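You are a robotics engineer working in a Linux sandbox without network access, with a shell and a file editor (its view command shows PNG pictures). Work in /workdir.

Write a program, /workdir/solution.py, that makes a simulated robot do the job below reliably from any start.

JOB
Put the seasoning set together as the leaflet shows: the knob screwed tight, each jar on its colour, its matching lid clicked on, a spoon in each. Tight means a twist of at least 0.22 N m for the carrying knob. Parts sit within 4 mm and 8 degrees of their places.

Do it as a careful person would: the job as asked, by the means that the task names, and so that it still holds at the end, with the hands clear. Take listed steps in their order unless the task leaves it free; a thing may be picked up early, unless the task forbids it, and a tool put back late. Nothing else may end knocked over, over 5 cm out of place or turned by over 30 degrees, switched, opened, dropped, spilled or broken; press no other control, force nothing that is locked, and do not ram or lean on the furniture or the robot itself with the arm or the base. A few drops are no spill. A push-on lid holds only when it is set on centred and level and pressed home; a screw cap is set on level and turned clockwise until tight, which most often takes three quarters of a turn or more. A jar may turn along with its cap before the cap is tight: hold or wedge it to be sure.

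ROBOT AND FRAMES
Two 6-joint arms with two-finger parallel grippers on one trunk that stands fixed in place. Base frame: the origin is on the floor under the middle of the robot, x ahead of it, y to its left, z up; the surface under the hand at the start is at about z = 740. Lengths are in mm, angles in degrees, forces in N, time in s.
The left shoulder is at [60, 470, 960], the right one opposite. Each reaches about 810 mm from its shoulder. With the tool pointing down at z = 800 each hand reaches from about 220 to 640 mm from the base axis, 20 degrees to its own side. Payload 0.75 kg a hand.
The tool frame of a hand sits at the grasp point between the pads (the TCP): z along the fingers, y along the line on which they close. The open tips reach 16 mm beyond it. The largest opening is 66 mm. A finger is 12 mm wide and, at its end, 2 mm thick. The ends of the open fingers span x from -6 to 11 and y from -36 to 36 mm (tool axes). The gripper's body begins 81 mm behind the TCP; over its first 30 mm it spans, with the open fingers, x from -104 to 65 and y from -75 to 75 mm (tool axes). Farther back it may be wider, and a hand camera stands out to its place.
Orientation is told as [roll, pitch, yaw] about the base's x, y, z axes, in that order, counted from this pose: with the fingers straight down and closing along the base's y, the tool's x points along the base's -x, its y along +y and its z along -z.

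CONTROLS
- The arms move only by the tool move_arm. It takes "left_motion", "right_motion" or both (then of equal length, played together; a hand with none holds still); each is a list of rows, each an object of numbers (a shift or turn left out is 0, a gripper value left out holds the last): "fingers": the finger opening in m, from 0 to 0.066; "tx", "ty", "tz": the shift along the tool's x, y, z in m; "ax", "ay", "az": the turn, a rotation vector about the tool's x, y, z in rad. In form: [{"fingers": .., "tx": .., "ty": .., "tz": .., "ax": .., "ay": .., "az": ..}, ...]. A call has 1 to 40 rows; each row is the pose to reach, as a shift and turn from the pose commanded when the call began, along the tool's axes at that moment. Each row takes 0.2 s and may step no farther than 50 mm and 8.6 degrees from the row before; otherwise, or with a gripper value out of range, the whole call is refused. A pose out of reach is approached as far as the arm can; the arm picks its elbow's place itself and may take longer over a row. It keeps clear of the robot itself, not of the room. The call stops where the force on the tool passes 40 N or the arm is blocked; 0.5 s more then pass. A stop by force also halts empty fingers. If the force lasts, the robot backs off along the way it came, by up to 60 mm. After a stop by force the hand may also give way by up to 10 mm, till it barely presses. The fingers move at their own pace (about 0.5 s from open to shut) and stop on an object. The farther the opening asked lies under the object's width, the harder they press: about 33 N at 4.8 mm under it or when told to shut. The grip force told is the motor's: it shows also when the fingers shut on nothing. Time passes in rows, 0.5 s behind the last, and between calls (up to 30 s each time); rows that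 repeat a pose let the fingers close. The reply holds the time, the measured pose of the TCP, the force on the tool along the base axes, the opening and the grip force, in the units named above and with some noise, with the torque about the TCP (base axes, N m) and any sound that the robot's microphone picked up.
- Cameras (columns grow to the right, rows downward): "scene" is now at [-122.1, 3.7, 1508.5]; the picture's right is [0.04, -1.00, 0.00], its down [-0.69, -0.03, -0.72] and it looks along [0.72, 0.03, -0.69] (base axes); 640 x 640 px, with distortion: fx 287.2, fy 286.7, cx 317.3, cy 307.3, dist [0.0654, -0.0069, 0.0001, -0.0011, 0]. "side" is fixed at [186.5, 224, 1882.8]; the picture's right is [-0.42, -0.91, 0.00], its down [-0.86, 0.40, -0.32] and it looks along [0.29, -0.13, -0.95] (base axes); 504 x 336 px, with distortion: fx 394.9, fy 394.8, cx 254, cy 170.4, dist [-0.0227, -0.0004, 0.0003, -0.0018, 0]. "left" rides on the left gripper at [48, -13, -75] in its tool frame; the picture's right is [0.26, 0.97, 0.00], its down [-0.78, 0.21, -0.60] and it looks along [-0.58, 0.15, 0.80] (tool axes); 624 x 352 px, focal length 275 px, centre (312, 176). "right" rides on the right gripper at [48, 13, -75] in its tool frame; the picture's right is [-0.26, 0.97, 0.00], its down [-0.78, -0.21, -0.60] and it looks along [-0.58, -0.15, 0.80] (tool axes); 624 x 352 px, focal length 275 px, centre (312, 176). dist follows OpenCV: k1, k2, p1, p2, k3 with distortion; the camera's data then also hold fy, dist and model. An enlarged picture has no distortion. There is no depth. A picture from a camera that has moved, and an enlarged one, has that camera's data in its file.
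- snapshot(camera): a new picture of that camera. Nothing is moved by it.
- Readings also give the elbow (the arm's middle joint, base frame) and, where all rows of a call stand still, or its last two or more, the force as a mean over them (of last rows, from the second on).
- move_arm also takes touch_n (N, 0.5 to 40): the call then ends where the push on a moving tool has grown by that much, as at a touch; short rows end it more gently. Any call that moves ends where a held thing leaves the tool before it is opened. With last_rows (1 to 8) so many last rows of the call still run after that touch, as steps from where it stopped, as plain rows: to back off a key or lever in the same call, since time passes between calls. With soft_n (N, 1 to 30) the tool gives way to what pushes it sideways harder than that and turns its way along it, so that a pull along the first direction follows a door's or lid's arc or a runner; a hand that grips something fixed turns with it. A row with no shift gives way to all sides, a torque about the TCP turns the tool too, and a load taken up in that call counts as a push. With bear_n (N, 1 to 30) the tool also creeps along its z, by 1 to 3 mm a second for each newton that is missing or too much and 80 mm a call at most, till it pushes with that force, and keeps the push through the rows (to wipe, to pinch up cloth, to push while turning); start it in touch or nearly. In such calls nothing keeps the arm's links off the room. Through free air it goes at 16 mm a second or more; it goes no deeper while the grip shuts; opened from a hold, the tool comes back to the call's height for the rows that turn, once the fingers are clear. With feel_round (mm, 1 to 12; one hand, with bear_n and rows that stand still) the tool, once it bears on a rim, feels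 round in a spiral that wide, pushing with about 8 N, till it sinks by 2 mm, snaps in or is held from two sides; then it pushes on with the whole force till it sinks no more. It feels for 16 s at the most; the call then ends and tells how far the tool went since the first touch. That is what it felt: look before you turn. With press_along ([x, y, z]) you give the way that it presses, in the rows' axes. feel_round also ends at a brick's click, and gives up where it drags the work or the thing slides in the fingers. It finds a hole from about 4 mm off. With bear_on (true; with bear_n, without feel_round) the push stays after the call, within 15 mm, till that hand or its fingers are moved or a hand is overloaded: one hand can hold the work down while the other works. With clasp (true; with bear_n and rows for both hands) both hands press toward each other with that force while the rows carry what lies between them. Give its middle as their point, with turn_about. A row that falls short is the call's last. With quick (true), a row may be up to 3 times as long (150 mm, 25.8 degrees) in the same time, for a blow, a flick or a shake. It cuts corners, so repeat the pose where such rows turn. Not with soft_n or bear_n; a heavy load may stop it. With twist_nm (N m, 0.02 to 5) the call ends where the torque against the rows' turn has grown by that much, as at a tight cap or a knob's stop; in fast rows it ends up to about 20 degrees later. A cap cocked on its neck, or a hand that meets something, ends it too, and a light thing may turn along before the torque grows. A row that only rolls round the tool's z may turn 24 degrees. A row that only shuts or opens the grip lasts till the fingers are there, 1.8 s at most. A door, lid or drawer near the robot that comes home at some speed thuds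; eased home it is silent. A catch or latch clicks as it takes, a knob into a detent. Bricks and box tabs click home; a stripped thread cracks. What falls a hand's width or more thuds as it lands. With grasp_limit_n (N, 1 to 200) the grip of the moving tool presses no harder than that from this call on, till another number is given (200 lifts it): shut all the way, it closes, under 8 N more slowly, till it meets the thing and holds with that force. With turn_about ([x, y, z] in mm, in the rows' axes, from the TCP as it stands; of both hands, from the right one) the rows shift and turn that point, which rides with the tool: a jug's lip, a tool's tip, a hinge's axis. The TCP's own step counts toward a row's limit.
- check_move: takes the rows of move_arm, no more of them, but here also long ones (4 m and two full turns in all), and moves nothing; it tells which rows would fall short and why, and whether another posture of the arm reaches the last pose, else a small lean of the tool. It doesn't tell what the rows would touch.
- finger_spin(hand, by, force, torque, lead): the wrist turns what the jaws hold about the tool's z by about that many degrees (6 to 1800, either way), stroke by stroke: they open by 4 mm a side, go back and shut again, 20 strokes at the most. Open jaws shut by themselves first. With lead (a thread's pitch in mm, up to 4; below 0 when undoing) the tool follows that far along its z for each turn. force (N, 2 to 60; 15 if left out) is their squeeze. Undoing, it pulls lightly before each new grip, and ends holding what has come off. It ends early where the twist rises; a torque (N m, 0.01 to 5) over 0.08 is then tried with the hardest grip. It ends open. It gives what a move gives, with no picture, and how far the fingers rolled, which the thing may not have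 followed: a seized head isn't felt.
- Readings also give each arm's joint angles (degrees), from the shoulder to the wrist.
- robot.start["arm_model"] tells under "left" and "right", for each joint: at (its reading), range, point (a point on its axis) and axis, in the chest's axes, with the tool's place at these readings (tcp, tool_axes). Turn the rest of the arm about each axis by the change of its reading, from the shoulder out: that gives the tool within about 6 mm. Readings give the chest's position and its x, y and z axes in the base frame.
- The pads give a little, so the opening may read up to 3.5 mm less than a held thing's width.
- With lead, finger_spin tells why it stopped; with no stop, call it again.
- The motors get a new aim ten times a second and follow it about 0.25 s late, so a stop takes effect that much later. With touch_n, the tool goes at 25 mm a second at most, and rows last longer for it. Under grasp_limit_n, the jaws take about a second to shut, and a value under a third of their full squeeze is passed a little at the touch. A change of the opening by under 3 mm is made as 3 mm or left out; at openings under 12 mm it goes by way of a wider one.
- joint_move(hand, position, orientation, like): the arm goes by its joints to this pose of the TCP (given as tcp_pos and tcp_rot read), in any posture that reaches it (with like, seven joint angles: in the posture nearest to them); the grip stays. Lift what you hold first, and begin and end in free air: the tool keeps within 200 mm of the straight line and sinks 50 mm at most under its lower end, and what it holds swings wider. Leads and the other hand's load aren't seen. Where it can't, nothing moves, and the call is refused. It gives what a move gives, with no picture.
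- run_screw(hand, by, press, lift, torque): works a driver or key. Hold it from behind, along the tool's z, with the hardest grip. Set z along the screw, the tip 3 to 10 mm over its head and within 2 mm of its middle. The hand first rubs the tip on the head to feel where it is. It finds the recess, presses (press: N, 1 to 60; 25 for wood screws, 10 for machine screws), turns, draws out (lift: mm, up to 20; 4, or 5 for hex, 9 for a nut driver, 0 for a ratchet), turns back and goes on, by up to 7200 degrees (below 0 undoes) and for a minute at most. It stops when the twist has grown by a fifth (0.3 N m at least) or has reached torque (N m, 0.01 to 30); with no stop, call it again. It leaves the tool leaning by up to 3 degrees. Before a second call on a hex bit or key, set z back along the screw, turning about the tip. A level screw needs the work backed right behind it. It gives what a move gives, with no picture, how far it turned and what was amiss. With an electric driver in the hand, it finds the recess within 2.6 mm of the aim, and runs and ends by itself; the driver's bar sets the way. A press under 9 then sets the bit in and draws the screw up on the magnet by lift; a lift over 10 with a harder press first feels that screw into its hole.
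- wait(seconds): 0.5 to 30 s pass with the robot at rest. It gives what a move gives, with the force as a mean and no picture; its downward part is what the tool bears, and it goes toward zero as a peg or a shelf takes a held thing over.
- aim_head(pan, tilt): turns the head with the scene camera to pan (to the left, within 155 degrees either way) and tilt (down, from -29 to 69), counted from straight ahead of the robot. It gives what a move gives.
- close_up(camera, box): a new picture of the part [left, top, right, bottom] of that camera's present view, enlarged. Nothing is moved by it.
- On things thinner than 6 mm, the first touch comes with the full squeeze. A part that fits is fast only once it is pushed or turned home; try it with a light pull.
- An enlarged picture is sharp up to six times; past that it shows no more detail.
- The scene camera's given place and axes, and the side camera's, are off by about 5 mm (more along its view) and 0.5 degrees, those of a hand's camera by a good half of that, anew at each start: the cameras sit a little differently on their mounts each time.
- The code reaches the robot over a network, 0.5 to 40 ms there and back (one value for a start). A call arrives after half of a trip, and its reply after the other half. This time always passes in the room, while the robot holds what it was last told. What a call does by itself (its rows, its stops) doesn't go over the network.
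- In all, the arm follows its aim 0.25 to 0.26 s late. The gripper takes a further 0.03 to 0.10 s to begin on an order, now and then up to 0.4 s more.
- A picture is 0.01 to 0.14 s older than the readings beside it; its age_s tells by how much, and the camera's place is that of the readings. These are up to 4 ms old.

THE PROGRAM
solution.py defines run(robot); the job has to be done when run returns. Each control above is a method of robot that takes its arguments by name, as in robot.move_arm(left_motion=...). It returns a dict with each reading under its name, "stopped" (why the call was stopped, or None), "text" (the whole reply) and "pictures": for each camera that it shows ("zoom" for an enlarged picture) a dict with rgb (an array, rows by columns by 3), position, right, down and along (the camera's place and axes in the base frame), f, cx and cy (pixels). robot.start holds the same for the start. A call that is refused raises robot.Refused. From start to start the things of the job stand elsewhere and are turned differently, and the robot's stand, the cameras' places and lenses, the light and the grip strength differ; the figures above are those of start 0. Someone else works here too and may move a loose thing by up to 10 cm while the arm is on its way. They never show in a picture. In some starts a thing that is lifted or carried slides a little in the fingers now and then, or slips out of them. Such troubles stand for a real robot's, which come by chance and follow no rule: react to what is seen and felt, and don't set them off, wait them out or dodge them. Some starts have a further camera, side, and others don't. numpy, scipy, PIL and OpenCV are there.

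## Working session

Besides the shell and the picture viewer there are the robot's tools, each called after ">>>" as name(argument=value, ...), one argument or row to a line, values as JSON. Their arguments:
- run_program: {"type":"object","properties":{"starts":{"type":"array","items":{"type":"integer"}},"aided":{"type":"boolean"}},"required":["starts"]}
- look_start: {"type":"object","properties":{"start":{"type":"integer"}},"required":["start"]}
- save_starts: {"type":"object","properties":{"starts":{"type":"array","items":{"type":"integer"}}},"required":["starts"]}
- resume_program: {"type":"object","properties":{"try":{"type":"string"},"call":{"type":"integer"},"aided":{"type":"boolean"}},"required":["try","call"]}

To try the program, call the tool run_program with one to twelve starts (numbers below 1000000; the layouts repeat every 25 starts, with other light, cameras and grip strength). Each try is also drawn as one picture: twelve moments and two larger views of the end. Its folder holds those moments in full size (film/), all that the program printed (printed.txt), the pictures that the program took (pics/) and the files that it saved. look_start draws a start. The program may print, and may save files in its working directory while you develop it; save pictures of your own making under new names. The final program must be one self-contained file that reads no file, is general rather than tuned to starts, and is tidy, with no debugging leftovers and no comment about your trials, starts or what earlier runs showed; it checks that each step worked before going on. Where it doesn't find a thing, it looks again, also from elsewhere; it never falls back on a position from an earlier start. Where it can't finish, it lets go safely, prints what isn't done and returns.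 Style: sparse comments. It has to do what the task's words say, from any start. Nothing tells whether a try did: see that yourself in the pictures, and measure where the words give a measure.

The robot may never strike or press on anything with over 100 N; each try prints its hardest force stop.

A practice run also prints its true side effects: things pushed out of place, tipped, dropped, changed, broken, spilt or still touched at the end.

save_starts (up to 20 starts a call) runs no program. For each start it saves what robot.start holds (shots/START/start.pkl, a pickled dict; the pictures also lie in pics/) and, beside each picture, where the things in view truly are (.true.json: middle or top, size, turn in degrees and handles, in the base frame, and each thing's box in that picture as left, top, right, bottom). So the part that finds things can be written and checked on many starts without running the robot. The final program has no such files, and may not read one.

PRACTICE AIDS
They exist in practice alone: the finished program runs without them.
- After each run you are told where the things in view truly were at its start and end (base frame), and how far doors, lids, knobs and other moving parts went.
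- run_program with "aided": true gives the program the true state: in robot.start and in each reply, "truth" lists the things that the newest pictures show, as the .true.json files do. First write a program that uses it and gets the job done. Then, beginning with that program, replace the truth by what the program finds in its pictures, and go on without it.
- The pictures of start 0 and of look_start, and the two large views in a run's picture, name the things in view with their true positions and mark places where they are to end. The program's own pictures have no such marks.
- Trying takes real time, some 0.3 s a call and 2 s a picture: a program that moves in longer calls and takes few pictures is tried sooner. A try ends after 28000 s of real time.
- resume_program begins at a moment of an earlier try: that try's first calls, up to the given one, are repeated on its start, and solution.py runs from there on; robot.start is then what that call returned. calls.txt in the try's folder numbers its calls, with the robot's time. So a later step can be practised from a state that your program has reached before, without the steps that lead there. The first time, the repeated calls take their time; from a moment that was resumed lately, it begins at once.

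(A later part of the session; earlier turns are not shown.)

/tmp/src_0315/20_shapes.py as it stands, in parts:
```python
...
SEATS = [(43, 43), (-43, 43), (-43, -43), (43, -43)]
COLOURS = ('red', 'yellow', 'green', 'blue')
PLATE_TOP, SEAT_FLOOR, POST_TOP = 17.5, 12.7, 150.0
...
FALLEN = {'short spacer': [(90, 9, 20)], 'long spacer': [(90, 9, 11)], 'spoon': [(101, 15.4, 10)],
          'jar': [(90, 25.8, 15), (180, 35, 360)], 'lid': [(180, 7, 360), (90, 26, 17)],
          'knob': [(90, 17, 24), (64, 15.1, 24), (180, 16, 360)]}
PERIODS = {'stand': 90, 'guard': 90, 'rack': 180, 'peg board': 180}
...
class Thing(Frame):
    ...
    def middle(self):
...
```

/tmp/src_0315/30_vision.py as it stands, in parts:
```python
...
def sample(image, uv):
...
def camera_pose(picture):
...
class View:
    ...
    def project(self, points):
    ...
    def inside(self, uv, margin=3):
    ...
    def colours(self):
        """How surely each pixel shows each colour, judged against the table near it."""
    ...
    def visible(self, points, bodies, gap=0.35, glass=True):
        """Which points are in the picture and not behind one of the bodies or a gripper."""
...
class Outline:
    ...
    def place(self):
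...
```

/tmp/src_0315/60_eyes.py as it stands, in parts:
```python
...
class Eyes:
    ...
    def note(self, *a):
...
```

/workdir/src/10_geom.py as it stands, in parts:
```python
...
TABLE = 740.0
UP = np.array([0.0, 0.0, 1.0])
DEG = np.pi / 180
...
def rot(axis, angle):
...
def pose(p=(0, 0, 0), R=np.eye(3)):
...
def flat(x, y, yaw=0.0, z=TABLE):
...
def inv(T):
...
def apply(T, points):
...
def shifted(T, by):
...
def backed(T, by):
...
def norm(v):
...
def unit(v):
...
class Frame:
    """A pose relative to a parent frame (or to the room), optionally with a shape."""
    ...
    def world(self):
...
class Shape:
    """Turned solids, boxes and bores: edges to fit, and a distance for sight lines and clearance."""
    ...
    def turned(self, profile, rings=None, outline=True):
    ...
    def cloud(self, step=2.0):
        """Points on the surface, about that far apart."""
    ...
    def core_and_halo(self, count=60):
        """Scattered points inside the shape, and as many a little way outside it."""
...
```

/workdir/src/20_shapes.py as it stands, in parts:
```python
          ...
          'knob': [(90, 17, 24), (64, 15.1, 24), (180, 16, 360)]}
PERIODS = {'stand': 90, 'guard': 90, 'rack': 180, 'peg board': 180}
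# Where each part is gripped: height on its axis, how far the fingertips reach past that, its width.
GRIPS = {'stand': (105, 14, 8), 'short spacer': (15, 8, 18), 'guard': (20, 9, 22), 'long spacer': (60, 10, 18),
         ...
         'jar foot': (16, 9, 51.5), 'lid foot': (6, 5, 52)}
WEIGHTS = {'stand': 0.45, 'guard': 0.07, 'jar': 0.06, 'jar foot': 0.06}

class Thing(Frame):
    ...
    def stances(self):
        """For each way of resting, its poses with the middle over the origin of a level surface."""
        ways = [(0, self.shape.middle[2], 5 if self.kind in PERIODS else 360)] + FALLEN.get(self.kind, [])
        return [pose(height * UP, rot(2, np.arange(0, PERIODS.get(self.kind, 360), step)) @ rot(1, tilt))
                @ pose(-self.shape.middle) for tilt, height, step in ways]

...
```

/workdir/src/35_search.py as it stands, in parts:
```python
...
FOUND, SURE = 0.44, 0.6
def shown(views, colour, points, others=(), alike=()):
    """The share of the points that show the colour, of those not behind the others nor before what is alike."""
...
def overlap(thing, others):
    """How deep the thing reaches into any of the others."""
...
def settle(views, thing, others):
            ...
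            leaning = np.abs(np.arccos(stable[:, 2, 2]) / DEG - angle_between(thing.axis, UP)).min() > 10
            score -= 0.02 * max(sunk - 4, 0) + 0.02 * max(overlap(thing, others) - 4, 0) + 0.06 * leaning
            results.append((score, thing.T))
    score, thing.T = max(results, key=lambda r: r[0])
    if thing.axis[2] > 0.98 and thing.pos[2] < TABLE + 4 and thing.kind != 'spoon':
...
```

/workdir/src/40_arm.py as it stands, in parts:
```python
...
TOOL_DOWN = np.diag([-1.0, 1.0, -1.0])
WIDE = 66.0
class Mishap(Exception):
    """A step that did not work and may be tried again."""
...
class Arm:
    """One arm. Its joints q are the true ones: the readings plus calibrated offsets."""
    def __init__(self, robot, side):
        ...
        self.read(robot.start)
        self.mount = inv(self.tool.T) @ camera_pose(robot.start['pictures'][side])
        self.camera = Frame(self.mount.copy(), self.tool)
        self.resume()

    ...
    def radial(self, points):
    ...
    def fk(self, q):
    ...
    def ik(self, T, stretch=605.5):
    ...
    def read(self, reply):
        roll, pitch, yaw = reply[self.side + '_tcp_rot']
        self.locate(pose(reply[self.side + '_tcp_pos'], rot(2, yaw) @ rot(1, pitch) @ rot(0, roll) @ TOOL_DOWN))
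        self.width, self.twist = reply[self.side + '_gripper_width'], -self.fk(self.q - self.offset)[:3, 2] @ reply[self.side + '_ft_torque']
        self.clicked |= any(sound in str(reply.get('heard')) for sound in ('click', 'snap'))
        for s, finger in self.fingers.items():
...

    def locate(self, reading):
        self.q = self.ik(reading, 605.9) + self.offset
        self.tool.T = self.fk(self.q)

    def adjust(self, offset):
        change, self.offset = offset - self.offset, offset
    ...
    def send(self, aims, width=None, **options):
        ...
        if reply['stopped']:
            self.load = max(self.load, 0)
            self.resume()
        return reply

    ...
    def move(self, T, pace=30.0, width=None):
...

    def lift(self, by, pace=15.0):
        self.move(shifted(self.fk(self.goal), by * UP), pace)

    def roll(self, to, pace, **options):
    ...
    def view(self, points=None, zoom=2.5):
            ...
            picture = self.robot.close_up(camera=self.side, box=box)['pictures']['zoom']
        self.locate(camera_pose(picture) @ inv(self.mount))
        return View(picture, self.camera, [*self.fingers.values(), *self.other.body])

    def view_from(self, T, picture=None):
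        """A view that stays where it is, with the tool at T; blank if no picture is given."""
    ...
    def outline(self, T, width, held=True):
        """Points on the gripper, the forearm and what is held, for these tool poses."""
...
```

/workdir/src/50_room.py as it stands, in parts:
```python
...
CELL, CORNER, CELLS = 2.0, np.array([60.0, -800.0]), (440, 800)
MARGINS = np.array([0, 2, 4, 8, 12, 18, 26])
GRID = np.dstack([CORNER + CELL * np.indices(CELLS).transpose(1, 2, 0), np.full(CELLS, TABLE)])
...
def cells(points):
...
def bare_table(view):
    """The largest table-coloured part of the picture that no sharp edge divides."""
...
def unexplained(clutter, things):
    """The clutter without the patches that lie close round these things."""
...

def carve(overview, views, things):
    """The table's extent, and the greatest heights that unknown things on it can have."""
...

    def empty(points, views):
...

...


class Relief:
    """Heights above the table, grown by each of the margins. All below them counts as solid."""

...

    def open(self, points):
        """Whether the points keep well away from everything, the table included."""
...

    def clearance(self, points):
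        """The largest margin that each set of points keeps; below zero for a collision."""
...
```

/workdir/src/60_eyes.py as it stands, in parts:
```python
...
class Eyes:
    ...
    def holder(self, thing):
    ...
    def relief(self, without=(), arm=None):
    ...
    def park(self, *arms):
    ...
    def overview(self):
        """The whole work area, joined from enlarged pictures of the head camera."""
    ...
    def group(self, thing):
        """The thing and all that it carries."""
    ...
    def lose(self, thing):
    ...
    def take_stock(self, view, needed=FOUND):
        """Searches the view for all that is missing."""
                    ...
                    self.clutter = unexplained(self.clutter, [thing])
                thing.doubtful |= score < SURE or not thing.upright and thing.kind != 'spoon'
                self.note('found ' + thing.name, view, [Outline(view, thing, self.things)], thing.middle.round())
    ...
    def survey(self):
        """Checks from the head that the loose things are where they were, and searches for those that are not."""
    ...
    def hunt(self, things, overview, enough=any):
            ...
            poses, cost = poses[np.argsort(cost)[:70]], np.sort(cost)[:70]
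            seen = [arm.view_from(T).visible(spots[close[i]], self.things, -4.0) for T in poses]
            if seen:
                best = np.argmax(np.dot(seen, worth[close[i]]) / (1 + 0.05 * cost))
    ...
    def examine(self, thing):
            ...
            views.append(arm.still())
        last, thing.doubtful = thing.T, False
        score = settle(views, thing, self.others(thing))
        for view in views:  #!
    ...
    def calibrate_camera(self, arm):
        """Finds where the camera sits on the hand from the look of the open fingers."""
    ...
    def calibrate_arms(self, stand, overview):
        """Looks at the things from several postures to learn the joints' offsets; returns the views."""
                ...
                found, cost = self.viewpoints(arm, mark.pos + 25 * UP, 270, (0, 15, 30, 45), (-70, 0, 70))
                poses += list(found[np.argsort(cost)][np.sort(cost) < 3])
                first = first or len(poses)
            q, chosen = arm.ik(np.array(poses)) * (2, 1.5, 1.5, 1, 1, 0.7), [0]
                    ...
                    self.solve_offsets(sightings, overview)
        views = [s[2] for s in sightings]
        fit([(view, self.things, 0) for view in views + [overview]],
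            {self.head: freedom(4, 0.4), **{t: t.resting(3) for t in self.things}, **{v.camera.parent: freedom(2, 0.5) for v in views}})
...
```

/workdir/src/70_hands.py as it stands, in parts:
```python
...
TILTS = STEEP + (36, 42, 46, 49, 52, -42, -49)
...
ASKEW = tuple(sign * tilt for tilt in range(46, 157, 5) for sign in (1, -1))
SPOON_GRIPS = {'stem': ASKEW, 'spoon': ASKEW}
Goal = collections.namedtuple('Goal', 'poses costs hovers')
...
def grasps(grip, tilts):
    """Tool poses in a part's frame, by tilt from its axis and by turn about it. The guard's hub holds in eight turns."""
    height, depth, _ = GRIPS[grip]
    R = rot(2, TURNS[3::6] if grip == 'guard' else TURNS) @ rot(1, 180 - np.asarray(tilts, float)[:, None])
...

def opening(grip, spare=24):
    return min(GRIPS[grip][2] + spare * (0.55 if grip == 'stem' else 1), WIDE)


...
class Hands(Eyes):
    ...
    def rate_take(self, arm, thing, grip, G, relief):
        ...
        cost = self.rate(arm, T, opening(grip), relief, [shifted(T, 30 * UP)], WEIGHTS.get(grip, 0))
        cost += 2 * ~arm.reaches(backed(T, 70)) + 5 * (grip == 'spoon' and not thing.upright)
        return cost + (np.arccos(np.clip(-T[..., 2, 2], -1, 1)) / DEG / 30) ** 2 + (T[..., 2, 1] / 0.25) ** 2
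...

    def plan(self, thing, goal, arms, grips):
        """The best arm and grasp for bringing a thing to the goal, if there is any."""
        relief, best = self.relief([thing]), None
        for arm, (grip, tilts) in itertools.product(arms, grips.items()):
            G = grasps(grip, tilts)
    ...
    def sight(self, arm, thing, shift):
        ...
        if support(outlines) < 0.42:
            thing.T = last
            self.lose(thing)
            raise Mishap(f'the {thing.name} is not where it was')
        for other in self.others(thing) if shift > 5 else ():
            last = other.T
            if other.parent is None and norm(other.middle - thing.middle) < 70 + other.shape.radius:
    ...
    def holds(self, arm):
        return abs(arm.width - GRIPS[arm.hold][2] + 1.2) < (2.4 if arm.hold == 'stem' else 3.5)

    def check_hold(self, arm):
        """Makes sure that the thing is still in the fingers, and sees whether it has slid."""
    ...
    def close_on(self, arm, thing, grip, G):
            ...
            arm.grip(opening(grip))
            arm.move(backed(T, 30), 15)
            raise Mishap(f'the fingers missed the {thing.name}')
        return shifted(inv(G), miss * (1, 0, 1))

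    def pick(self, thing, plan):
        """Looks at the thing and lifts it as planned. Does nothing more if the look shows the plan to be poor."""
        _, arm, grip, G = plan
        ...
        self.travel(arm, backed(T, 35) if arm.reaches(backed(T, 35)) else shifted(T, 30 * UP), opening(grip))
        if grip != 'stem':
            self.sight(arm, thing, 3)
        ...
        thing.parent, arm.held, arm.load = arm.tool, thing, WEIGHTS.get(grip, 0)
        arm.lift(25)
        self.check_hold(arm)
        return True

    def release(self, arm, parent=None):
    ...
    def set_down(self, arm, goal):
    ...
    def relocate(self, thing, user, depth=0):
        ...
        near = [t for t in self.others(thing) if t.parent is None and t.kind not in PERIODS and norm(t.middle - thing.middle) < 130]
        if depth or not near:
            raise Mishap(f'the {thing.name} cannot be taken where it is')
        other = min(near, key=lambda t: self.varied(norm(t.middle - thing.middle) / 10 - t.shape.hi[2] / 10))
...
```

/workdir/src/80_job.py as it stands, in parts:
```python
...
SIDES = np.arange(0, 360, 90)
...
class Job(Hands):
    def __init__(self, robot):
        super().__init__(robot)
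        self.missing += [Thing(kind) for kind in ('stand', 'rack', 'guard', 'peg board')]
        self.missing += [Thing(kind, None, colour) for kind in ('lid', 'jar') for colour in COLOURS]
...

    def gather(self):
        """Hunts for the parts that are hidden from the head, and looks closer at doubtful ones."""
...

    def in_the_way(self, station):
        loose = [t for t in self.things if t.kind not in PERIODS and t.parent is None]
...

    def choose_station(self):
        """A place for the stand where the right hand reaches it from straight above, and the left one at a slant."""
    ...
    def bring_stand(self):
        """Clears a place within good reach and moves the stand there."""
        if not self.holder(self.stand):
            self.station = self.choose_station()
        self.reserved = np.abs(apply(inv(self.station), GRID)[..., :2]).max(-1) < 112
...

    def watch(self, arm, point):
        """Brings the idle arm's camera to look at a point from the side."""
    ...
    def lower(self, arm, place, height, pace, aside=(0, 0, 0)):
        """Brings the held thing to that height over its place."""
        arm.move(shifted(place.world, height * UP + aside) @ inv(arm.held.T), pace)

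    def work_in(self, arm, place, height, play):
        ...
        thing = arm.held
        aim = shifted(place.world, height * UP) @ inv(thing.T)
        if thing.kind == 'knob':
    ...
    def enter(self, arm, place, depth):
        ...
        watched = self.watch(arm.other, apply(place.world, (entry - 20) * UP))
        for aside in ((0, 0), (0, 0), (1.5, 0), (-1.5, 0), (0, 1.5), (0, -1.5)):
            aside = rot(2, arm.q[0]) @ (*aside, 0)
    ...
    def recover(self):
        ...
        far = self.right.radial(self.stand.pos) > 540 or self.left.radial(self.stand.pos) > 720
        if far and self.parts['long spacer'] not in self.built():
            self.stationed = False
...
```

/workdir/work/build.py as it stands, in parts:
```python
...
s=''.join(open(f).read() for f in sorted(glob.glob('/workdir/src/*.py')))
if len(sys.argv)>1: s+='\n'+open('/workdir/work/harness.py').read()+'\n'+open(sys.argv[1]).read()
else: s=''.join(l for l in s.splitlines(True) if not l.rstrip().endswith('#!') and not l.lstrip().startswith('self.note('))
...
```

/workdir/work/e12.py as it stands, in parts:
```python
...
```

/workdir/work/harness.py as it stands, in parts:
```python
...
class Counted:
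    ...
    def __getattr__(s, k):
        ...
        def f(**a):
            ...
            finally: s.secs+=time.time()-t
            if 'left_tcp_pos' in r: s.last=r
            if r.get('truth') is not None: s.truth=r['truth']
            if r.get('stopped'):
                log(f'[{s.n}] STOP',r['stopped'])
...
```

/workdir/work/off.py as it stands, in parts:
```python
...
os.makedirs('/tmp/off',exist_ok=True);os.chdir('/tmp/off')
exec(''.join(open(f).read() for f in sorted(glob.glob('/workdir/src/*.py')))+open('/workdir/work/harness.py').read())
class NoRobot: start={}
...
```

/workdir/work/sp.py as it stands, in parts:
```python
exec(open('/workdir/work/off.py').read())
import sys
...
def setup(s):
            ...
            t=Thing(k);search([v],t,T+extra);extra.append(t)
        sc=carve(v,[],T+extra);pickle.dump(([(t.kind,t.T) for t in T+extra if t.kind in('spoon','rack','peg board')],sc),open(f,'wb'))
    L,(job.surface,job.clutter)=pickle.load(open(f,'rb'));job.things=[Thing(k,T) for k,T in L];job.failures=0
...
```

```bash
cd /workdir && cp -r src /tmp/src_0450 && python3 - <<'E'
import sys;sys.path.insert(0,'/workdir/work')
from sub import *
print(open('/workdir/work/sub.py').read())
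S='/workdir/src/'
# pose from readings only
sub(S+'40_arm.py',"        self.locate(camera_pose(picture) @ inv(self.mount))\n","")
sub(S+'40_arm.py',"""        self.locate(pose(reply[self.side + '_tcp_pos'], rot(2, yaw) @ rot(1, pitch) @ rot(0, roll) @ TOOL_DOWN))
        self.width, self.twist = reply[self.side + '_gripper_width'], -self.fk(self.q - self.offset)[:3, 2] @ reply[self.side + '_ft_torque']
""","""        reading = pose(reply[self.side + '_tcp_pos'], rot(2, yaw) @ rot(1, pitch) @ rot(0, roll) @ TOOL_DOWN)
        self.q = self.ik(reading, 605.9) + self.offset
        self.tool.T = self.fk(self.q)
        self.width, self.twist = reply[self.side + '_gripper_width'], -reading[:3, 2] @ reply[self.side + '_ft_torque']
""")
sub(S+'40_arm.py',"""    def locate(self, reading):
        self.q = self.ik(reading, 605.9) + self.offset
        self.tool.T = self.fk(self.q)

""","")
sub(S+'40_arm.py',"""        self.mount = inv(self.tool.T) @ camera_pose(robot.start['pictures'][side])
        self.camera = Frame(self.mount.copy(), self.tool)
""","""        self.mount = inv(self.tool.T) @ camera_pose(robot.start['pictures'][side])
        self.camera = Frame(self.mount, self.tool)
""")
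sub(S+'40_arm.py',"            self.load = max(self.load, 0)\n","            self.load = max(self.load, 0.0)\n")
sub(S+'40_arm.py',"""    def lift(self, by, pace=15.0):
        self.move(shifted(self.fk(self.goal), by * UP), pace)
""","""    def lift(self, by, pace=15.0, aside=0):
        self.move(shifted(self.fk(self.goal), by * UP + aside), pace)
""")
open('/workdir/work/off.py','a').write('''
def _locate(self,reading):
    self.q = self.ik(reading, 605.9) + self.offset;self.tool.T = self.fk(self.q)
Arm.locate=_locate
''')
# grips
between(S+'20_shapes.py',"# Where each part is gripped","WEIGHTS =","""# Where each part is gripped: height on its axis, how far the fingertips reach past that, its width, the opening to spare.
GRIPS = {'stand': (105, 14, 8, 24), 'short spacer': (15, 8, 18, 24), 'guard': (20, 9, 22, 24),
         'long spacer': (60, 10, 18, 24), 'knob': (22, 11, 34, 24), 'jar': (54, 8, 51.5, 24), 'lid': (8, 5, 52, 24),
         'spoon': (69, 8, 17.6, 24), 'stem': (31, 5, 4.2, 13), 'cornered stem': (31, 4, 4.2, 7),
         'short spacer foot': (4, 5, 18, 24), 'long spacer foot': (14, 5, 18, 24), 'knob foot': (4, 6, 18.8, 24),
         'jar foot': (16, 9, 51.5, 24), 'lid foot': (6, 5, 52, 24)}
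""")
sub(S+'20_shapes.py',"""        ways = [(0, self.shape.middle[2], 5 if self.kind in PERIODS else 360)] + FALLEN.get(self.kind, [])
""","""        upright = HANGING_SPOON if self.kind == 'spoon' else self.shape.middle[2]
        ways = [(0, upright, 5 if self.kind in PERIODS else 360)] + FALLEN.get(self.kind, [])
""")
sub(S+'20_shapes.py',"PERIODS = {","HANGING_SPOON = 46.5\nPERIODS = {")
H=S+'70_hands.py'
sub(H,"SPOON_GRIPS = {'stem': ASKEW, 'spoon': ASKEW}","SPOON_GRIPS = {'stem': ASKEW, 'cornered stem': ASKEW, 'spoon': ASKEW}")
sub(H,"height, depth, _ = GRIPS[grip]","height, depth = GRIPS[grip][:2]")
sub(H,"""def opening(grip, spare=24):
    return min(GRIPS[grip][2] + spare * (0.55 if grip == 'stem' else 1), WIDE)
""","""def opening(grip, share=1.0):
    return min(GRIPS[grip][2] + share * GRIPS[grip][3], WIDE)
""")
import re
for f in (H,S+'80_job.py'):
    s=open(f).read();s=re.sub(r"(opening\([^()]*), 14\)",r"\1, 0.6)",s);open(f,'w').write(s)
sub(H,"5 * (grip == 'spoon' and not thing.upright)","5 * (grip == 'spoon' and not thing.upright) + 6 * (grip == 'cornered stem')")
sub(H,"(2.4 if arm.hold == 'stem' else 3.5)","(2.4 if 'stem' in arm.hold else 3.5)")
sub(H,"if grip != 'stem':","if 'stem' not in grip:")
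sub(H,"""            arm.move(backed(T, 30), 15)
            raise""","""            arm.move(backed(T, 30), 15)
            thing.doubtful = True
            raise""")
sub(H,"""            thing.T = last
            self.lose(thing)
            raise Mishap(f'the {thing.name} is not where it was')
""","""            thing.T = last
            if thing.kind != 'stand':
                self.lose(thing)
            raise Mishap(f'the {thing.name} is not where it was')
""")
sub(H,"""        arm.lift(25)
        self.check_hold(arm)
        return True
""","""        arm.lift(25, aside=self.pull(arm, thing) if grip == 'stand' else 0)
        self.check_hold(arm)
        return True
""")
sub(H,"""    def pick(self, thing, plan):
""","""    def pull(self, arm, thing):
        \"\"\"The freest way to slide a heavy thing in to where the shoulder can lift it.\"\"\"
        turns, heights = np.arange(-40, 41, 10.0), self.heights(self.group(thing))
        inward = unit((arm.shoulder - thing.pos) * (1, 1, 0)) * max(arm.radial(thing.pos) - 625, 0)
        ways = rot(2, turns) @ inward / np.cos(turns * DEG)[:, None]
        room = cv2.distanceTransform(np.uint8(heights == 0), cv2.DIST_L2, 5) * CELL
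        spare = np.minimum(room[cells(apply(thing.world, thing.shape.cloud(10.0)) + ways[:, None])], 12)
        return ways[np.argmax(spare.min(1) + 10 * spare.mean(1) - np.abs(turns) / 20)]

    def pick(self, thing, plan):
""")
# hunt, stock
Y=S+'60_eyes.py'
sub(Y,"""            seen = [arm.view_from(T).visible(spots[close[i]], self.things, -4.0) for T in poses]
""","""            seen = [view.visible(spots[close[i]], self.things, -4.0) & view.inside(view.project(spots[close[i]]), 30)
                    for view in map(arm.view_from, poses)]
""")
sub(Y,"thing.doubtful |= score < SURE or not thing.upright and thing.kind != 'spoon'","thing.doubtful |= score < SURE or thing.upright == (thing.kind == 'spoon')")
sub(Y,"""                poses += list(found[np.argsort(cost)][np.sort(cost) < 3])
""","""                cost += 3 * (found[:, 2, 3] < TABLE + POST_TOP + 15)
                poses += list(found[np.argsort(cost)][np.sort(cost) < 3])
""")
sub(Y,"""        views = [s[2] for s in sightings]
""","""            if sum(s[0] is arm for s in sightings) < 5:
                raise Mishap(f'the things do not look right from the {arm.side} hand')
        views = [s[2] for s in sightings]
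""")
sub(S+'35_search.py',"""            score -= 0.02 * max(sunk - 4, 0) + 0.02 * max(overlap(thing, others) - 4, 0) + 0.06 * leaning
""","""            score -= 0.02 * max(sunk - 4, 0) + 0.02 * max(overlap(thing, others) - 4, 0) + 0.06 * leaning
            score += 0.04 * thing.upright - 0.003 * np.clip(-sunk - 8, 0, 20)
""")
J=S+'80_job.py'
between(J,"        self.missing += [Thing(kind) for kind in ('stand', 'rack'","    def gather(self):","""        self.stock = [Thing(kind) for kind in ('stand', 'rack', 'guard', 'peg board')]
        self.stock += [Thing(kind, None, colour) for kind in ('lid', 'jar') for colour in COLOURS]
        self.stock += [Thing(kind) for kind in ('knob', 'long spacer') + ('spoon',) * 4 + ('short spacer',)]
        self.parts = {thing.name: thing for thing in self.stock}
        self.spoons = [thing for thing in self.stock if thing.kind == 'spoon']
        self.stand, self.guard, self.seats = self.parts['stand'], self.parts['guard'], {}
        self.gathered = self.stationed = self.tight = False

    def look_round(self):
        \"\"\"Finds the things afresh, calibrates the arms on them and maps what else is in the way.\"\"\"
        self.park(*self.arms)
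        self.things, self.missing, self.head = [], list(self.stock), None
        for thing in self.stock:
            thing.doubtful = False
        view = self.overview()
        self.take_stock(view)
        if self.stand not in self.things:
            raise Mishap('the stand is nowhere to be seen')
        self.surface, self.clutter = carve(view, [], self.things)
        for arm in self.arms:
            arm.adjust(np.zeros(6))
            self.calibrate_camera(arm)
        views = self.calibrate_arms(self.stand, view)
        marks = {thing: thing.pos for thing in self.things if thing.kind in ('stand', 'guard')}
        view = self.survey()
        if any(norm(thing.pos - place) > 7 for thing, place in marks.items()):
            raise Mishap('things were moved meanwhile')
        for each in views:
            self.take_stock(each, FOUND + 0.08)
        self.missing = [t for t in self.missing if t.kind not in ('rack', 'peg board')]
        self.surface, self.clutter = carve(view, views, self.things)
        self.read_seats(views + [view])

    def read_seats(self, views):
        \"\"\"Tells which seat has which colour; what was seen before stands unless these views say otherwise.\"\"\"
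        disc = Shape().turned([(17, SEAT_FLOOR - 1), (17, SEAT_FLOOR + 1)]).core_and_halo()[0]
        shares = {(colour, seat): shown(views, colour, apply(self.stand.T, disc + (*seat, 0)))
                  + 0.08 * (self.seats.get(colour) == seat) for colour in COLOURS for seat in SEATS}
        order = max(itertools.permutations(SEATS), key=lambda seats: sum(map(shares.get, zip(COLOURS, seats))))
        self.seats = dict(zip(COLOURS, order))

""")
between(J,"    def in_the_way(self, station):","    def choose_station(self):","""    def in_the_way(self, station, margin=32):
        loose = [t for t in self.things if t.kind not in PERIODS and t.parent is None]
        return [t for t in loose if np.abs(apply(inv(station) @ t.T, t.shape.cloud(7.0))[:, :2]).max(1).min()
                < 83 + min(margin, 17 if t.kind in ('spoon', 'short spacer') else 32)]

""")
between(J,"        if not self.holder(self.stand):\n            self.station","    def watch(self","""        stand = self.stand
        if not self.holder(stand):
            self.locate(stand)
            self.station = self.choose_station()
        arm = min(self.arms, key=lambda a: max(a.radial(stand.pos), 730) + a.sign)
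        pulled = shifted(stand.world, self.pull(arm, stand))
        self.reserved = np.any([np.abs(apply(inv(T), GRID)[..., :2]).max(-1) < 112 for T in (self.station, pulled)], 0)
        self.note('station', None, None, self.station[:2, 3], [t.name for t in self.in_the_way(self.station)], (pulled - stand.world)[:2, 3])
        for thing in dict.fromkeys(self.in_the_way(self.station) + self.in_the_way(pulled, 3)):
            self.relocate(thing, self.left if thing.kind == 'spoon' else self.right)
        poses = self.station @ flat(0, 0, SIDES, 0)
        goal = Goal(poses, np.zeros(4), shifted(poses, 40 * UP))
        self.set_down(self.fetch(stand, goal, [arm], TILTS, np.inf), goal)
        self.reserved = np.abs(apply(inv(self.station), GRID)[..., :2]).max(-1) < 112
        self.read_seats([self.survey()])
        self.stationed = True

""")
sub(J,"arm.move(shifted(place.world, height * UP + aside) @ inv(arm.held.T), pace)","arm.move(shifted(backed(place.world, -height), aside) @ inv(arm.held.T), pace)")
sub(J,"aim = shifted(place.world, height * UP) @ inv(thing.T)","aim = backed(place.world, -height) @ inv(thing.T)")
sub(J,"for aside in ((0, 0), (0, 0), (1.5, 0), (-1.5, 0), (0, 1.5), (0, -1.5)):","for aside in ((0, 0), (0, 0), (-2, 0), (2, 0), (0, 2), (0, -2)):")
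sub(J,"""        if far and self.parts""","""        if self.seats and far and self.parts""")
E
grep -n "in_the_way\|\.locate(" src/*.py; sed -n '/def rack/,/return shape/p' src/20_shapes.py
```

```text
def sub(path,old,new,count=1):
    p='/workdir/'+path;s=open(p).read()
    assert s.count(old)>=1,('NOT FOUND',path,old[:70])
    assert count!=1 or s.count(old)==1,('MANY',path,old[:70])
    open(p,'w').write(s.replace(old,new))
def between(path,a,b,new):
    p='/workdir/'+path;s=open(p).read();i=s.index(a);j=s.index(b,i) if b else len(s)
    open(p,'w').write(s[:i]+new+s[j:])

src/40_arm.py:87:        self.locate(pose(reply[self.side + '_tcp_pos'], rot(2, yaw) @ rot(1, pitch) @ rot(0, roll) @ TOOL_DOWN))
src/40_arm.py:225:        self.locate(camera_pose(picture) @ inv(self.mount))
src/70_hands.py:267:        self.locate(thing)
src/80_job.py:55:    def in_the_way(self, station):
src/80_job.py:69:            return reach + np.interp(spare, (0, 6, 15, 30), (100, 6, 1, 0)) + 0.7 * len(self.in_the_way(T))
src/80_job.py:79:        self.note('station', None, None, self.station[:2, 3], [t.name for t in self.in_the_way(self.station)])
src/80_job.py:80:        for thing in self.in_the_way(self.station):
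src/80_job.py:341:        loose = self.locate(*[s for s in self.spoons if self.stand not in s.chain()])
def rack():
    shape = Shape().box((-110, -30, 0), (110, 30, 62))
    shape.rings += [(x, 0, 62, 9.1) for x in (-84, -28, 28, 84)]
    return shapeTraceback (most recent call last):
  File "<stdin>", line 6, in <module>
  File "/workdir/work/sub.py", line 2, in sub
    p='/workdir/'+path;s=open(p).read()
                         ~~~~^^^
FileNotFoundError: [Errno 2] No such file or directory: '/workdir//workdir/src/40_arm.py'
```

```bash
cd /workdir && sed -i "s#p='/workdir/'+path#p=__import__('os').path.join('/workdir',path)#" work/sub.py; ls -t /tmp/bash_jobs.*/ | head -3; d=$(ls -dt /tmp/bash_jobs.*/* | sed -n 2p); ls $d; grep -l "cornered stem" -r /tmp/bash_jobs.* 2>/dev/null | head
```

```text
dbe539cc48ad
pics
runs
shots
solution.py
src
start0
work
```

```bash
cd /workdir && cat > /tmp/ed1.py <<'E'
import sys;sys.path.insert(0,'/workdir/work')
from sub import *
S='/workdir/src/'
sub(S+'40_arm.py',"        self.locate(camera_pose(picture) @ inv(self.mount))\n","")
sub(S+'40_arm.py',"""        self.locate(pose(reply[self.side + '_tcp_pos'], rot(2, yaw) @ rot(1, pitch) @ rot(0, roll) @ TOOL_DOWN))
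        self.width, self.twist = reply[self.side + '_gripper_width'], -self.fk(self.q - self.offset)[:3, 2] @ reply[self.side + '_ft_torque']
""","""        reading = pose(reply[self.side + '_tcp_pos'], rot(2, yaw) @ rot(1, pitch) @ rot(0, roll) @ TOOL_DOWN)
        self.q = self.ik(reading, 605.9) + self.offset
        self.tool.T = self.fk(self.q)
        self.width, self.twist = reply[self.side + '_gripper_width'], -reading[:3, 2] @ reply[self.side + '_ft_torque']
""")
sub(S+'40_arm.py',"""    def locate(self, reading):
        self.q = self.ik(reading, 605.9) + self.offset
        self.tool.T = self.fk(self.q)

""","")
sub(S+'40_arm.py',"""    def lift(self, by, pace=15.0):
        self.move(shifted(self.fk(self.goal), by * UP), pace)
""","""    def lift(self, by, pace=15.0, aside=0):
        self.move(shifted(self.fk(self.goal), by * UP + aside), pace)
""")
open('/workdir/work/off.py','a').write('''
def _locate(self,reading):
    self.q = self.ik(reading, 605.9) + self.offset;self.tool.T = self.fk(self.q)
Arm.locate=_locate
''')
between(S+'20_shapes.py',"# Where each part is gripped","WEIGHTS =","""# Where each part is gripped: height on its axis, how far the fingertips reach past that, its width, the opening to spare.
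GRIPS = {'stand': (105, 14, 8, 24), 'short spacer': (15, 8, 18, 24), 'guard': (20, 9, 22, 24),
         'long spacer': (60, 10, 18, 24), 'knob': (22, 11, 34, 24), 'jar': (54, 8, 51.5, 24), 'lid': (8, 5, 52, 24),
         'spoon': (69, 8, 17.6, 24), 'stem': (31, 5, 4.2, 13), 'cornered stem': (31, 4, 4.2, 7),
         'short spacer foot': (4, 5, 18, 24), 'long spacer foot': (14, 5, 18, 24), 'knob foot': (4, 6, 18.8, 24),
         'jar foot': (16, 9, 51.5, 24), 'lid foot': (6, 5, 52, 24)}
""")
sub(S+'20_shapes.py',"""        ways = [(0, self.shape.middle[2], 5 if self.kind in PERIODS else 360)] + FALLEN.get(self.kind, [])
""","""        upright = HANGING_SPOON if self.kind == 'spoon' else self.shape.middle[2]
        ways = [(0, upright, 5 if self.kind in PERIODS else 360)] + FALLEN.get(self.kind, [])
""")
sub(S+'20_shapes.py',"PERIODS = {","HANGING_SPOON = 46.5\nPERIODS = {")
H=S+'70_hands.py'
sub(H,"SPOON_GRIPS = {'stem': ASKEW, 'spoon': ASKEW}","SPOON_GRIPS = {'stem': ASKEW, 'cornered stem': ASKEW, 'spoon': ASKEW}")
sub(H,"height, depth, _ = GRIPS[grip]","height, depth = GRIPS[grip][:2]")
sub(H,"""def opening(grip, spare=24):
    return min(GRIPS[grip][2] + spare * (0.55 if grip == 'stem' else 1), WIDE)
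""","""def opening(grip, share=1.0):
    return min(GRIPS[grip][2] + share * GRIPS[grip][3], WIDE)
""")
import re
for f in (H,S+'80_job.py'):
    s=open(f).read();s=re.sub(r"(opening\([^()]*), 14\)",r"\1, 0.6)",s);open(f,'w').write(s)
sub(H,"5 * (grip == 'spoon' and not thing.upright)","5 * (grip == 'spoon' and not thing.upright) + 6 * (grip == 'cornered stem')")
sub(H,"(2.4 if arm.hold == 'stem' else 3.5)","(2.4 if 'stem' in arm.hold else 3.5)")
sub(H,"if grip != 'stem':","if 'stem' not in grip:")
sub(H,"""            arm.move(backed(T, 30), 15)
            raise""","""            arm.move(backed(T, 30), 15)
            thing.doubtful = True
            raise""")
sub(H,"""            thing.T = last
            self.lose(thing)
            raise Mishap(f'the {thing.name} is not where it was')
""","""            thing.T = last
            if thing.kind != 'stand':
                self.lose(thing)
            raise Mishap(f'the {thing.name} is not where it was')
""")
sub(H,"""        arm.lift(25)
        self.check_hold(arm)
        return True
""","""        arm.lift(25, aside=self.pull(arm, thing) if grip == 'stand' else 0)
        self.check_hold(arm)
        return True
""")
sub(H,"""    def pick(self, thing, plan):
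""","""    def pull(self, arm, thing):
        \"\"\"The freest way to slide a heavy thing in to where the shoulder can lift it.\"\"\"
        turns, heights = np.arange(-40, 41, 10.0), self.heights(self.group(thing))
        inward = unit((arm.shoulder - thing.pos) * (1, 1, 0)) * max(arm.radial(thing.pos) - 625, 0)
        ways = rot(2, turns) @ inward / np.cos(turns * DEG)[:, None]
        room = cv2.distanceTransform(np.uint8(heights == 0), cv2.DIST_L2, 5) * CELL
        spare = np.minimum(room[cells(apply(thing.world, thing.shape.cloud(10.0)) + ways[:, None])], 12)
        return ways[np.argmax(spare.min(1) + 10 * spare.mean(1) - np.abs(turns) / 20)]

    def pick(self, thing, plan):
""")
Y=S+'60_eyes.py'
sub(Y,"""            seen = [arm.view_from(T).visible(spots[close[i]], self.things, -4.0) for T in poses]
""","""            seen = [view.visible(spots[close[i]], self.things, -4.0) & view.inside(view.project(spots[close[i]]), 30)
                    for view in map(arm.view_from, poses)]
""")
sub(Y,"thing.doubtful |= score < SURE or not thing.upright and thing.kind != 'spoon'","thing.doubtful |= score < SURE or thing.upright == (thing.kind == 'spoon')")
sub(Y,"""                poses += list(found[np.argsort(cost)][np.sort(cost) < 3])
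""","""                cost += 3 * (found[:, 2, 3] < TABLE + POST_TOP + 15)
                poses += list(found[np.argsort(cost)][np.sort(cost) < 3])
""")
sub(Y,"""        views = [s[2] for s in sightings]
""","""            if sum(s[0] is arm for s in sightings) < 5:
                raise Mishap(f'the things do not look right from the {arm.side} hand')
        views = [s[2] for s in sightings]
""")
sub(S+'35_search.py',"""            score -= 0.02 * max(sunk - 4, 0) + 0.02 * max(overlap(thing, others) - 4, 0) + 0.06 * leaning
""","""            score -= 0.02 * max(sunk - 4, 0) + 0.02 * max(overlap(thing, others) - 4, 0) + 0.06 * leaning
            score += 0.04 * thing.upright - 0.003 * np.clip(-sunk - 8, 0, 20)
""")
J=S+'80_job.py'
between(J,"        self.missing += [Thing(kind) for kind in ('stand', 'rack'","    def gather(self):","""        self.stock = [Thing(kind) for kind in ('stand', 'rack', 'guard', 'peg board')]
        self.stock += [Thing(kind, None, colour) for kind in ('lid', 'jar') for colour in COLOURS]
        self.stock += [Thing(kind) for kind in ('knob', 'long spacer') + ('spoon',) * 4 + ('short spacer',)]
        self.parts = {thing.name: thing for thing in self.stock}
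        self.spoons = [thing for thing in self.stock if thing.kind == 'spoon']
        self.stand, self.guard, self.seats = self.parts['stand'], self.parts['guard'], {}
        self.gathered = self.stationed = self.tight = False

    def look_round(self):
        \"\"\"Finds the things afresh, calibrates the arms on them and maps what else is in the way.\"\"\"
        self.park(*self.arms)
        self.things, self.missing, self.head = [], list(self.stock), None
        for thing in self.stock:
            thing.doubtful = False
        view = self.overview()
        self.take_stock(view)
        if self.stand not in self.things:
            raise Mishap('the stand is nowhere to be seen')
        self.surface, self.clutter = carve(view, [], self.things)
        for arm in self.arms:
            arm.adjust(np.zeros(6))
            self.calibrate_camera(arm)
        views = self.calibrate_arms(self.stand, view)
        marks = {thing: thing.pos for thing in self.things if thing.kind in ('stand', 'guard')}
        view = self.survey()
        if any(norm(thing.pos - place) > 7 for thing, place in marks.items()):
            raise Mishap('things were moved meanwhile')
        for each in views:
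            self.take_stock(each, FOUND + 0.08)
        self.missing = [t for t in self.missing if t.kind not in ('rack', 'peg board')]
        self.surface, self.clutter = carve(view, views, self.things)
        self.read_seats(views + [view])

    def read_seats(self, views):
        \"\"\"Tells which seat has which colour; what was seen before stands unless these views say otherwise.\"\"\"
        disc = Shape().turned([(17, SEAT_FLOOR - 1), (17, SEAT_FLOOR + 1)]).core_and_halo()[0]
        shares = {(colour, seat): shown(views, colour, apply(self.stand.T, disc + (*seat, 0)))
                  + 0.08 * (self.seats.get(colour) == seat) for colour in COLOURS for seat in SEATS}
        order = max(itertools.permutations(SEATS), key=lambda seats: sum(map(shares.get, zip(COLOURS, seats))))
        self.seats = dict(zip(COLOURS, order))

""")
between(J,"    def in_the_way(self, station):","    def choose_station(self):","""    def in_the_way(self, station, margin=32):
        loose = [t for t in self.things if t.kind not in PERIODS and t.parent is None]
        return [t for t in loose if np.abs(apply(inv(station) @ t.T, t.shape.cloud(7.0))[:, :2]).max(1).min()
                < 83 + min(margin, 17 if t.kind in ('spoon', 'short spacer') else 32)]

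""")
between(J,"        if not self.holder(self.stand):\n            self.station","    def watch(self","""        stand = self.stand
        if not self.holder(stand):
            self.locate(stand)
            self.station = self.choose_station()
        arm = min(self.arms, key=lambda a: max(a.radial(stand.pos), 730) + a.sign)
        pulled = shifted(stand.world, self.pull(arm, stand))
        self.reserved = np.any([np.abs(apply(inv(T), GRID)[..., :2]).max(-1) < 112 for T in (self.station, pulled)], 0)
        self.note('station', None, None, self.station[:2, 3], [t.name for t in self.in_the_way(self.station)], (pulled - stand.world)[:2, 3])
        for thing in dict.fromkeys(self.in_the_way(self.station) + self.in_the_way(pulled, 3)):
            self.relocate(thing, self.left if thing.kind == 'spoon' else self.right)
        poses = self.station @ flat(0, 0, SIDES, 0)
        goal = Goal(poses, np.zeros(4), shifted(poses, 40 * UP))
        self.set_down(self.fetch(stand, goal, [arm], TILTS, np.inf), goal)
        self.reserved = np.abs(apply(inv(self.station), GRID)[..., :2]).max(-1) < 112
        self.read_seats([self.survey()])
        self.stationed = True

""")
sub(J,"arm.move(shifted(place.world, height * UP + aside) @ inv(arm.held.T), pace)","arm.move(shifted(backed(place.world, -height), aside) @ inv(arm.held.T), pace)")
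sub(J,"aim = shifted(place.world, height * UP) @ inv(thing.T)","aim = backed(place.world, -height) @ inv(thing.T)")
sub(J,"for aside in ((0, 0), (0, 0), (1.5, 0), (-1.5, 0), (0, 1.5), (0, -1.5)):","for aside in ((0, 0), (0, 0), (-2, 0), (2, 0), (0, 2), (0, -2)):")
sub(J,"""        if far and self.parts""","""        if self.seats and far and self.parts""")
E
python3 /tmp/ed1.py && sed -i 's/Shape().box((-110, -30, 0), (110, 30, 62))/Shape().box((-110, -30, 0), (110, 30, 62))/' src/20_shapes.py && python3 work/sp.py 0 2 5 9 10 12 14 && python3 work/det.py 2
```

```text
0 [563. 540.] l stem 1 m26 | [420. 459.] l stem 0 m26 | [633. 348.] l cornered stem 21 m2 | [675. 294.] l stem 2 m18
2 [373. 441.] l spoon 8 m4 | [364. 489.] l spoon 6 m12 | [551. 171.] l stem 1 m26 | [353. 377.] l stem 0 m18
5 [420. 446.] l stem 7 m8 | [659. 155.] l stem 2 m26 | [460. 504.] l stem 46 m0 | [684. 343.] l stem 1 m26
9 [352. 357.] l stem 0 m26 | [297. 151.] l stem 0 m18 | [730. 367.] l stem 8 m8 | [532. 382.] l cornered stem 50 m0
10 [349. 214.] l stem 0 m26 | [338. 115.] l stem 1 m12 | [593. 334.] l stem 8 m4 | [635.  47.] l stem 8 m18
12 [593. 307.] l stem 3 m8 | [307. 233.] l stem 1 m18 | [415. 322.] l cornered stem 21 m2 | [325. 344.] l stem 0 m18
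14 [586. 330.] l stem 6 m4 | [409. 396.] l stem 3 m12 | [634. 231.] l stem 0 m26 | [617. 145.] l stem 3 m26
2 79 61 66 81 81 78 81 81 74 68 67 66 82 78 67 65 63 53!2/13 71 41s
```

```bash
cd /workdir && python3 - <<'E'
__name__='x'
exec(open('/workdir/work/sp.py').read())
ims=[]
for s,k in ((5,2),(9,3),(11,1),(5,0)):
    t=setup(s)[k];c0=job.clutter
    for cap in (250,130,90,0):
        job.clutter=np.minimum(c0,cap)
        p=job.plan(t,None,job.arms,SPOON_GRIPS)
        T=t.world@p.grasp;c=job.relief([t]).clearance(p.arm.outline(T,opening(p.grip),False))
        print(s,cap,p.grip,round(p.cost),c,T[:3,2],T[:3,1])
    job.clutter=c0
    D=survey(s);v=scene(D);c=v.project(t.middle).astype(int);ims.append(v.rgb[max(c[1]-250,0):,max(c[0]-300,0):][:400,:480])
save('/workdir/work/t.png',np.hstack([np.pad(i,((0,400-i.shape[0]),(0,0),(0,0))) for i in ims[:3]]))
print(cv2.erode(np.eye(3,dtype=np.float32),np.ones((3,3)),iterations=0))
E
```

```text
5 250 stem 46 0 [ 0.53  0.3  -0.8 ] [ 0.74 -0.62  0.25]
5 130 stem 46 0 [ 0.53  0.3  -0.8 ] [ 0.74 -0.62  0.25]
5 90 stem 12 4 [ 0.48 -0.17 -0.86] [-0.7   0.52 -0.49]
5 0 stem 0 26 [ 0. -0. -1.] [-0.73  0.68 -0.  ]
9 250 cornered stem 50 0 [-0.23 -0.2  -0.95] [-0.25 -0.93  0.25]
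9 130 cornered stem 50 0 [-0.23 -0.2  -0.95] [-0.25 -0.93  0.25]
9 90 cornered stem 50 0 [-0.23 -0.2  -0.95] [-0.25 -0.93  0.25]
9 0 cornered stem 14 4 [-0.18 -0.34 -0.92] [ 0.26  0.89 -0.38]
11 250 stem 7 4 [ 0.28 -0.32 -0.91] [ 0.25  0.93 -0.25]
11 130 stem 7 4 [ 0.28 -0.32 -0.91] [ 0.25  0.93 -0.25]
11 90 stem 7 4 [ 0.28 -0.32 -0.91] [ 0.25  0.93 -0.25]
11 0 stem 7 4 [ 0.28 -0.32 -0.91] [ 0.25  0.93 -0.25]
5 250 stem 7 8 [ 0.43 -0.22 -0.88] [-0.89 -0.25 -0.38]
5 130 stem 7 8 [ 0.43 -0.22 -0.88] [-0.89 -0.25 -0.38]
5 90 stem 2 12 [ 0.24  0.08 -0.97] [0.92 0.28 0.25]
5 0 stem 2 8 [-0.03  0.08 -1.  ] [ 0.94  0.34 -0.  ]
[[1. 0. 0.]
 [0. 1. 0.]
 [0. 0. 1.]]
```

View /workdir/work/t.png

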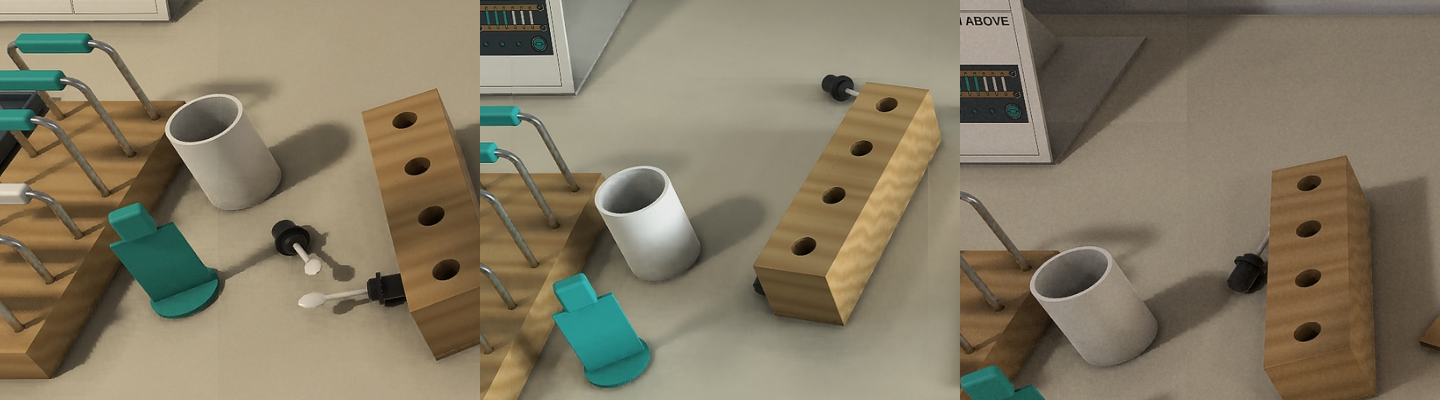

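```bash
cd /workdir && cat > /tmp/ed2.py <<'E'
import sys;sys.path.insert(0,'/workdir/work')
from sub import *
between('src/50_room.py','def carve(','class Relief','''def empty(views, points):
    """Whether bare table shows through the points in any of the views."""
    return np.any([(sample(bare_table(v), v.project(points)) > 0.8) & ((points - v.camera.pos) @ v.camera.axis > 20)
                   for v in views], 0)


def carve(clutter, views, things):
    """Lowers the clutter to the greatest heights that the views allow."""
    heights, levels = clutter[::2, ::2].copy(), np.arange(0, TALLEST + 1, 10)
    odd = heights > 0
    above = empty(views, GRID[::2, ::2][odd][:, None] + levels[:, None] * UP)
    heights[odd] = np.minimum(heights[odd], np.where(above.any(1), levels[above.argmax(1)], TALLEST))
    heights *= cv2.morphologyEx(np.uint8(heights > 0), cv2.MORPH_OPEN, np.ones((7, 7)))
    return unexplained(np.kron(heights, np.ones((2, 2), np.float32)), things)


def map_table(overview, views, things):
    """The table's extent, and the heights of the unknown things on it."""
    points, double = GRID[::2, ::2], np.ones((2, 2), np.uint8)
    bare = empty([overview], points)
    surface = cv2.fillConvexPoly(np.uint8(bare), cv2.convexHull(np.argwhere(bare)[:, ::-1].astype(np.int32)), 1)
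    odd = (sample(overview.colours['clear'], overview.project(points)) > 0.9) & ~bare
    odd &= cv2.erode(surface, np.ones((5, 5))) > 0
    odd[odd] = overview.visible(points[odd], things, -9.0, glass=False)
    return np.kron(surface, double), carve(np.kron(np.float32(TALLEST * odd), double), [overview, *views], things)


''')
sub('src/50_room.py',"MARGINS = np.array([0, 2, 4, 8, 12, 18, 26])","MARGINS, TALLEST = np.array([0, 2, 4, 8, 12, 18, 26]), 250")
sub('src/80_job.py',"= carve(view,","= map_table(view,",2)
sub('src/60_eyes.py',"""        last, thing.doubtful = thing.T, False
""","""        if self.failures:
            self.clutter = carve(self.clutter, views, self.things)
        last, thing.doubtful = thing.T, False
""")
sub('src/70_hands.py',"""        if depth or not near:
""","""        if depth or not near or not self.failures:
            thing.doubtful = True
""")
sub('src/70_hands.py',"""        relief, best = self.relief([thing]), None
""","""        relief, best = Relief(cv2.erode(self.heights([thing]), None, iterations=min(self.failures // 2, 2))), None
""")
sub('work/harness.py',"            if 'left_tcp_pos' in r: s.last=r\n","            if 'left_tcp_pos' in r: s.last=r\n            if k=='snapshot' and s.n<3: log(k,list(r))\n")
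sub('work/sp.py',"sc=carve(","sc=map_table(")
E
python3 /tmp/ed2.py && grep -n "before = self.rate_take\|> before" src/70_hands.py; rm /tmp/sp9.pkl; python3 work/sp.py 9 && python3 work/build.py work/e12.py
```

```text
169:        before = self.rate_take(arm, thing, grip, G, self.relief([thing]))
173:        if self.rate_take(arm, thing, grip, G, self.relief([thing])) > before + 6:
9 [352. 357.] l stem 0 m26 | [297. 151.] l stem 0 m18 | [730. 367.] l stem 8 m8 | [532. 382.] l cornered stem 50 m0
```

```bash
cd /workdir && python3 - <<'E'
import sys;sys.path.insert(0,'/workdir/work')
from sub import *
H='src/70_hands.py'
sub(H,"Relief(cv2.erode(self.heights([thing]), None, iterations=min(self.failures // 2, 2))), None","self.around(thing), None")
sub(H,"grip, G, self.relief([thing]))","grip, G, self.around(thing))",2)
sub(H,"    def plan(self, thing, goal","""    def around(self, thing):
        \"\"\"What is in the way of taking a thing; after some failures the fingers may brush it.\"\"\"
        return Relief(cv2.erode(self.heights([thing]), None, iterations=min(self.failures // 2, 2)))

    def plan(self, thing, goal""")
E
python3 work/build.py work/e12.py
```

```text
(no output)
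```

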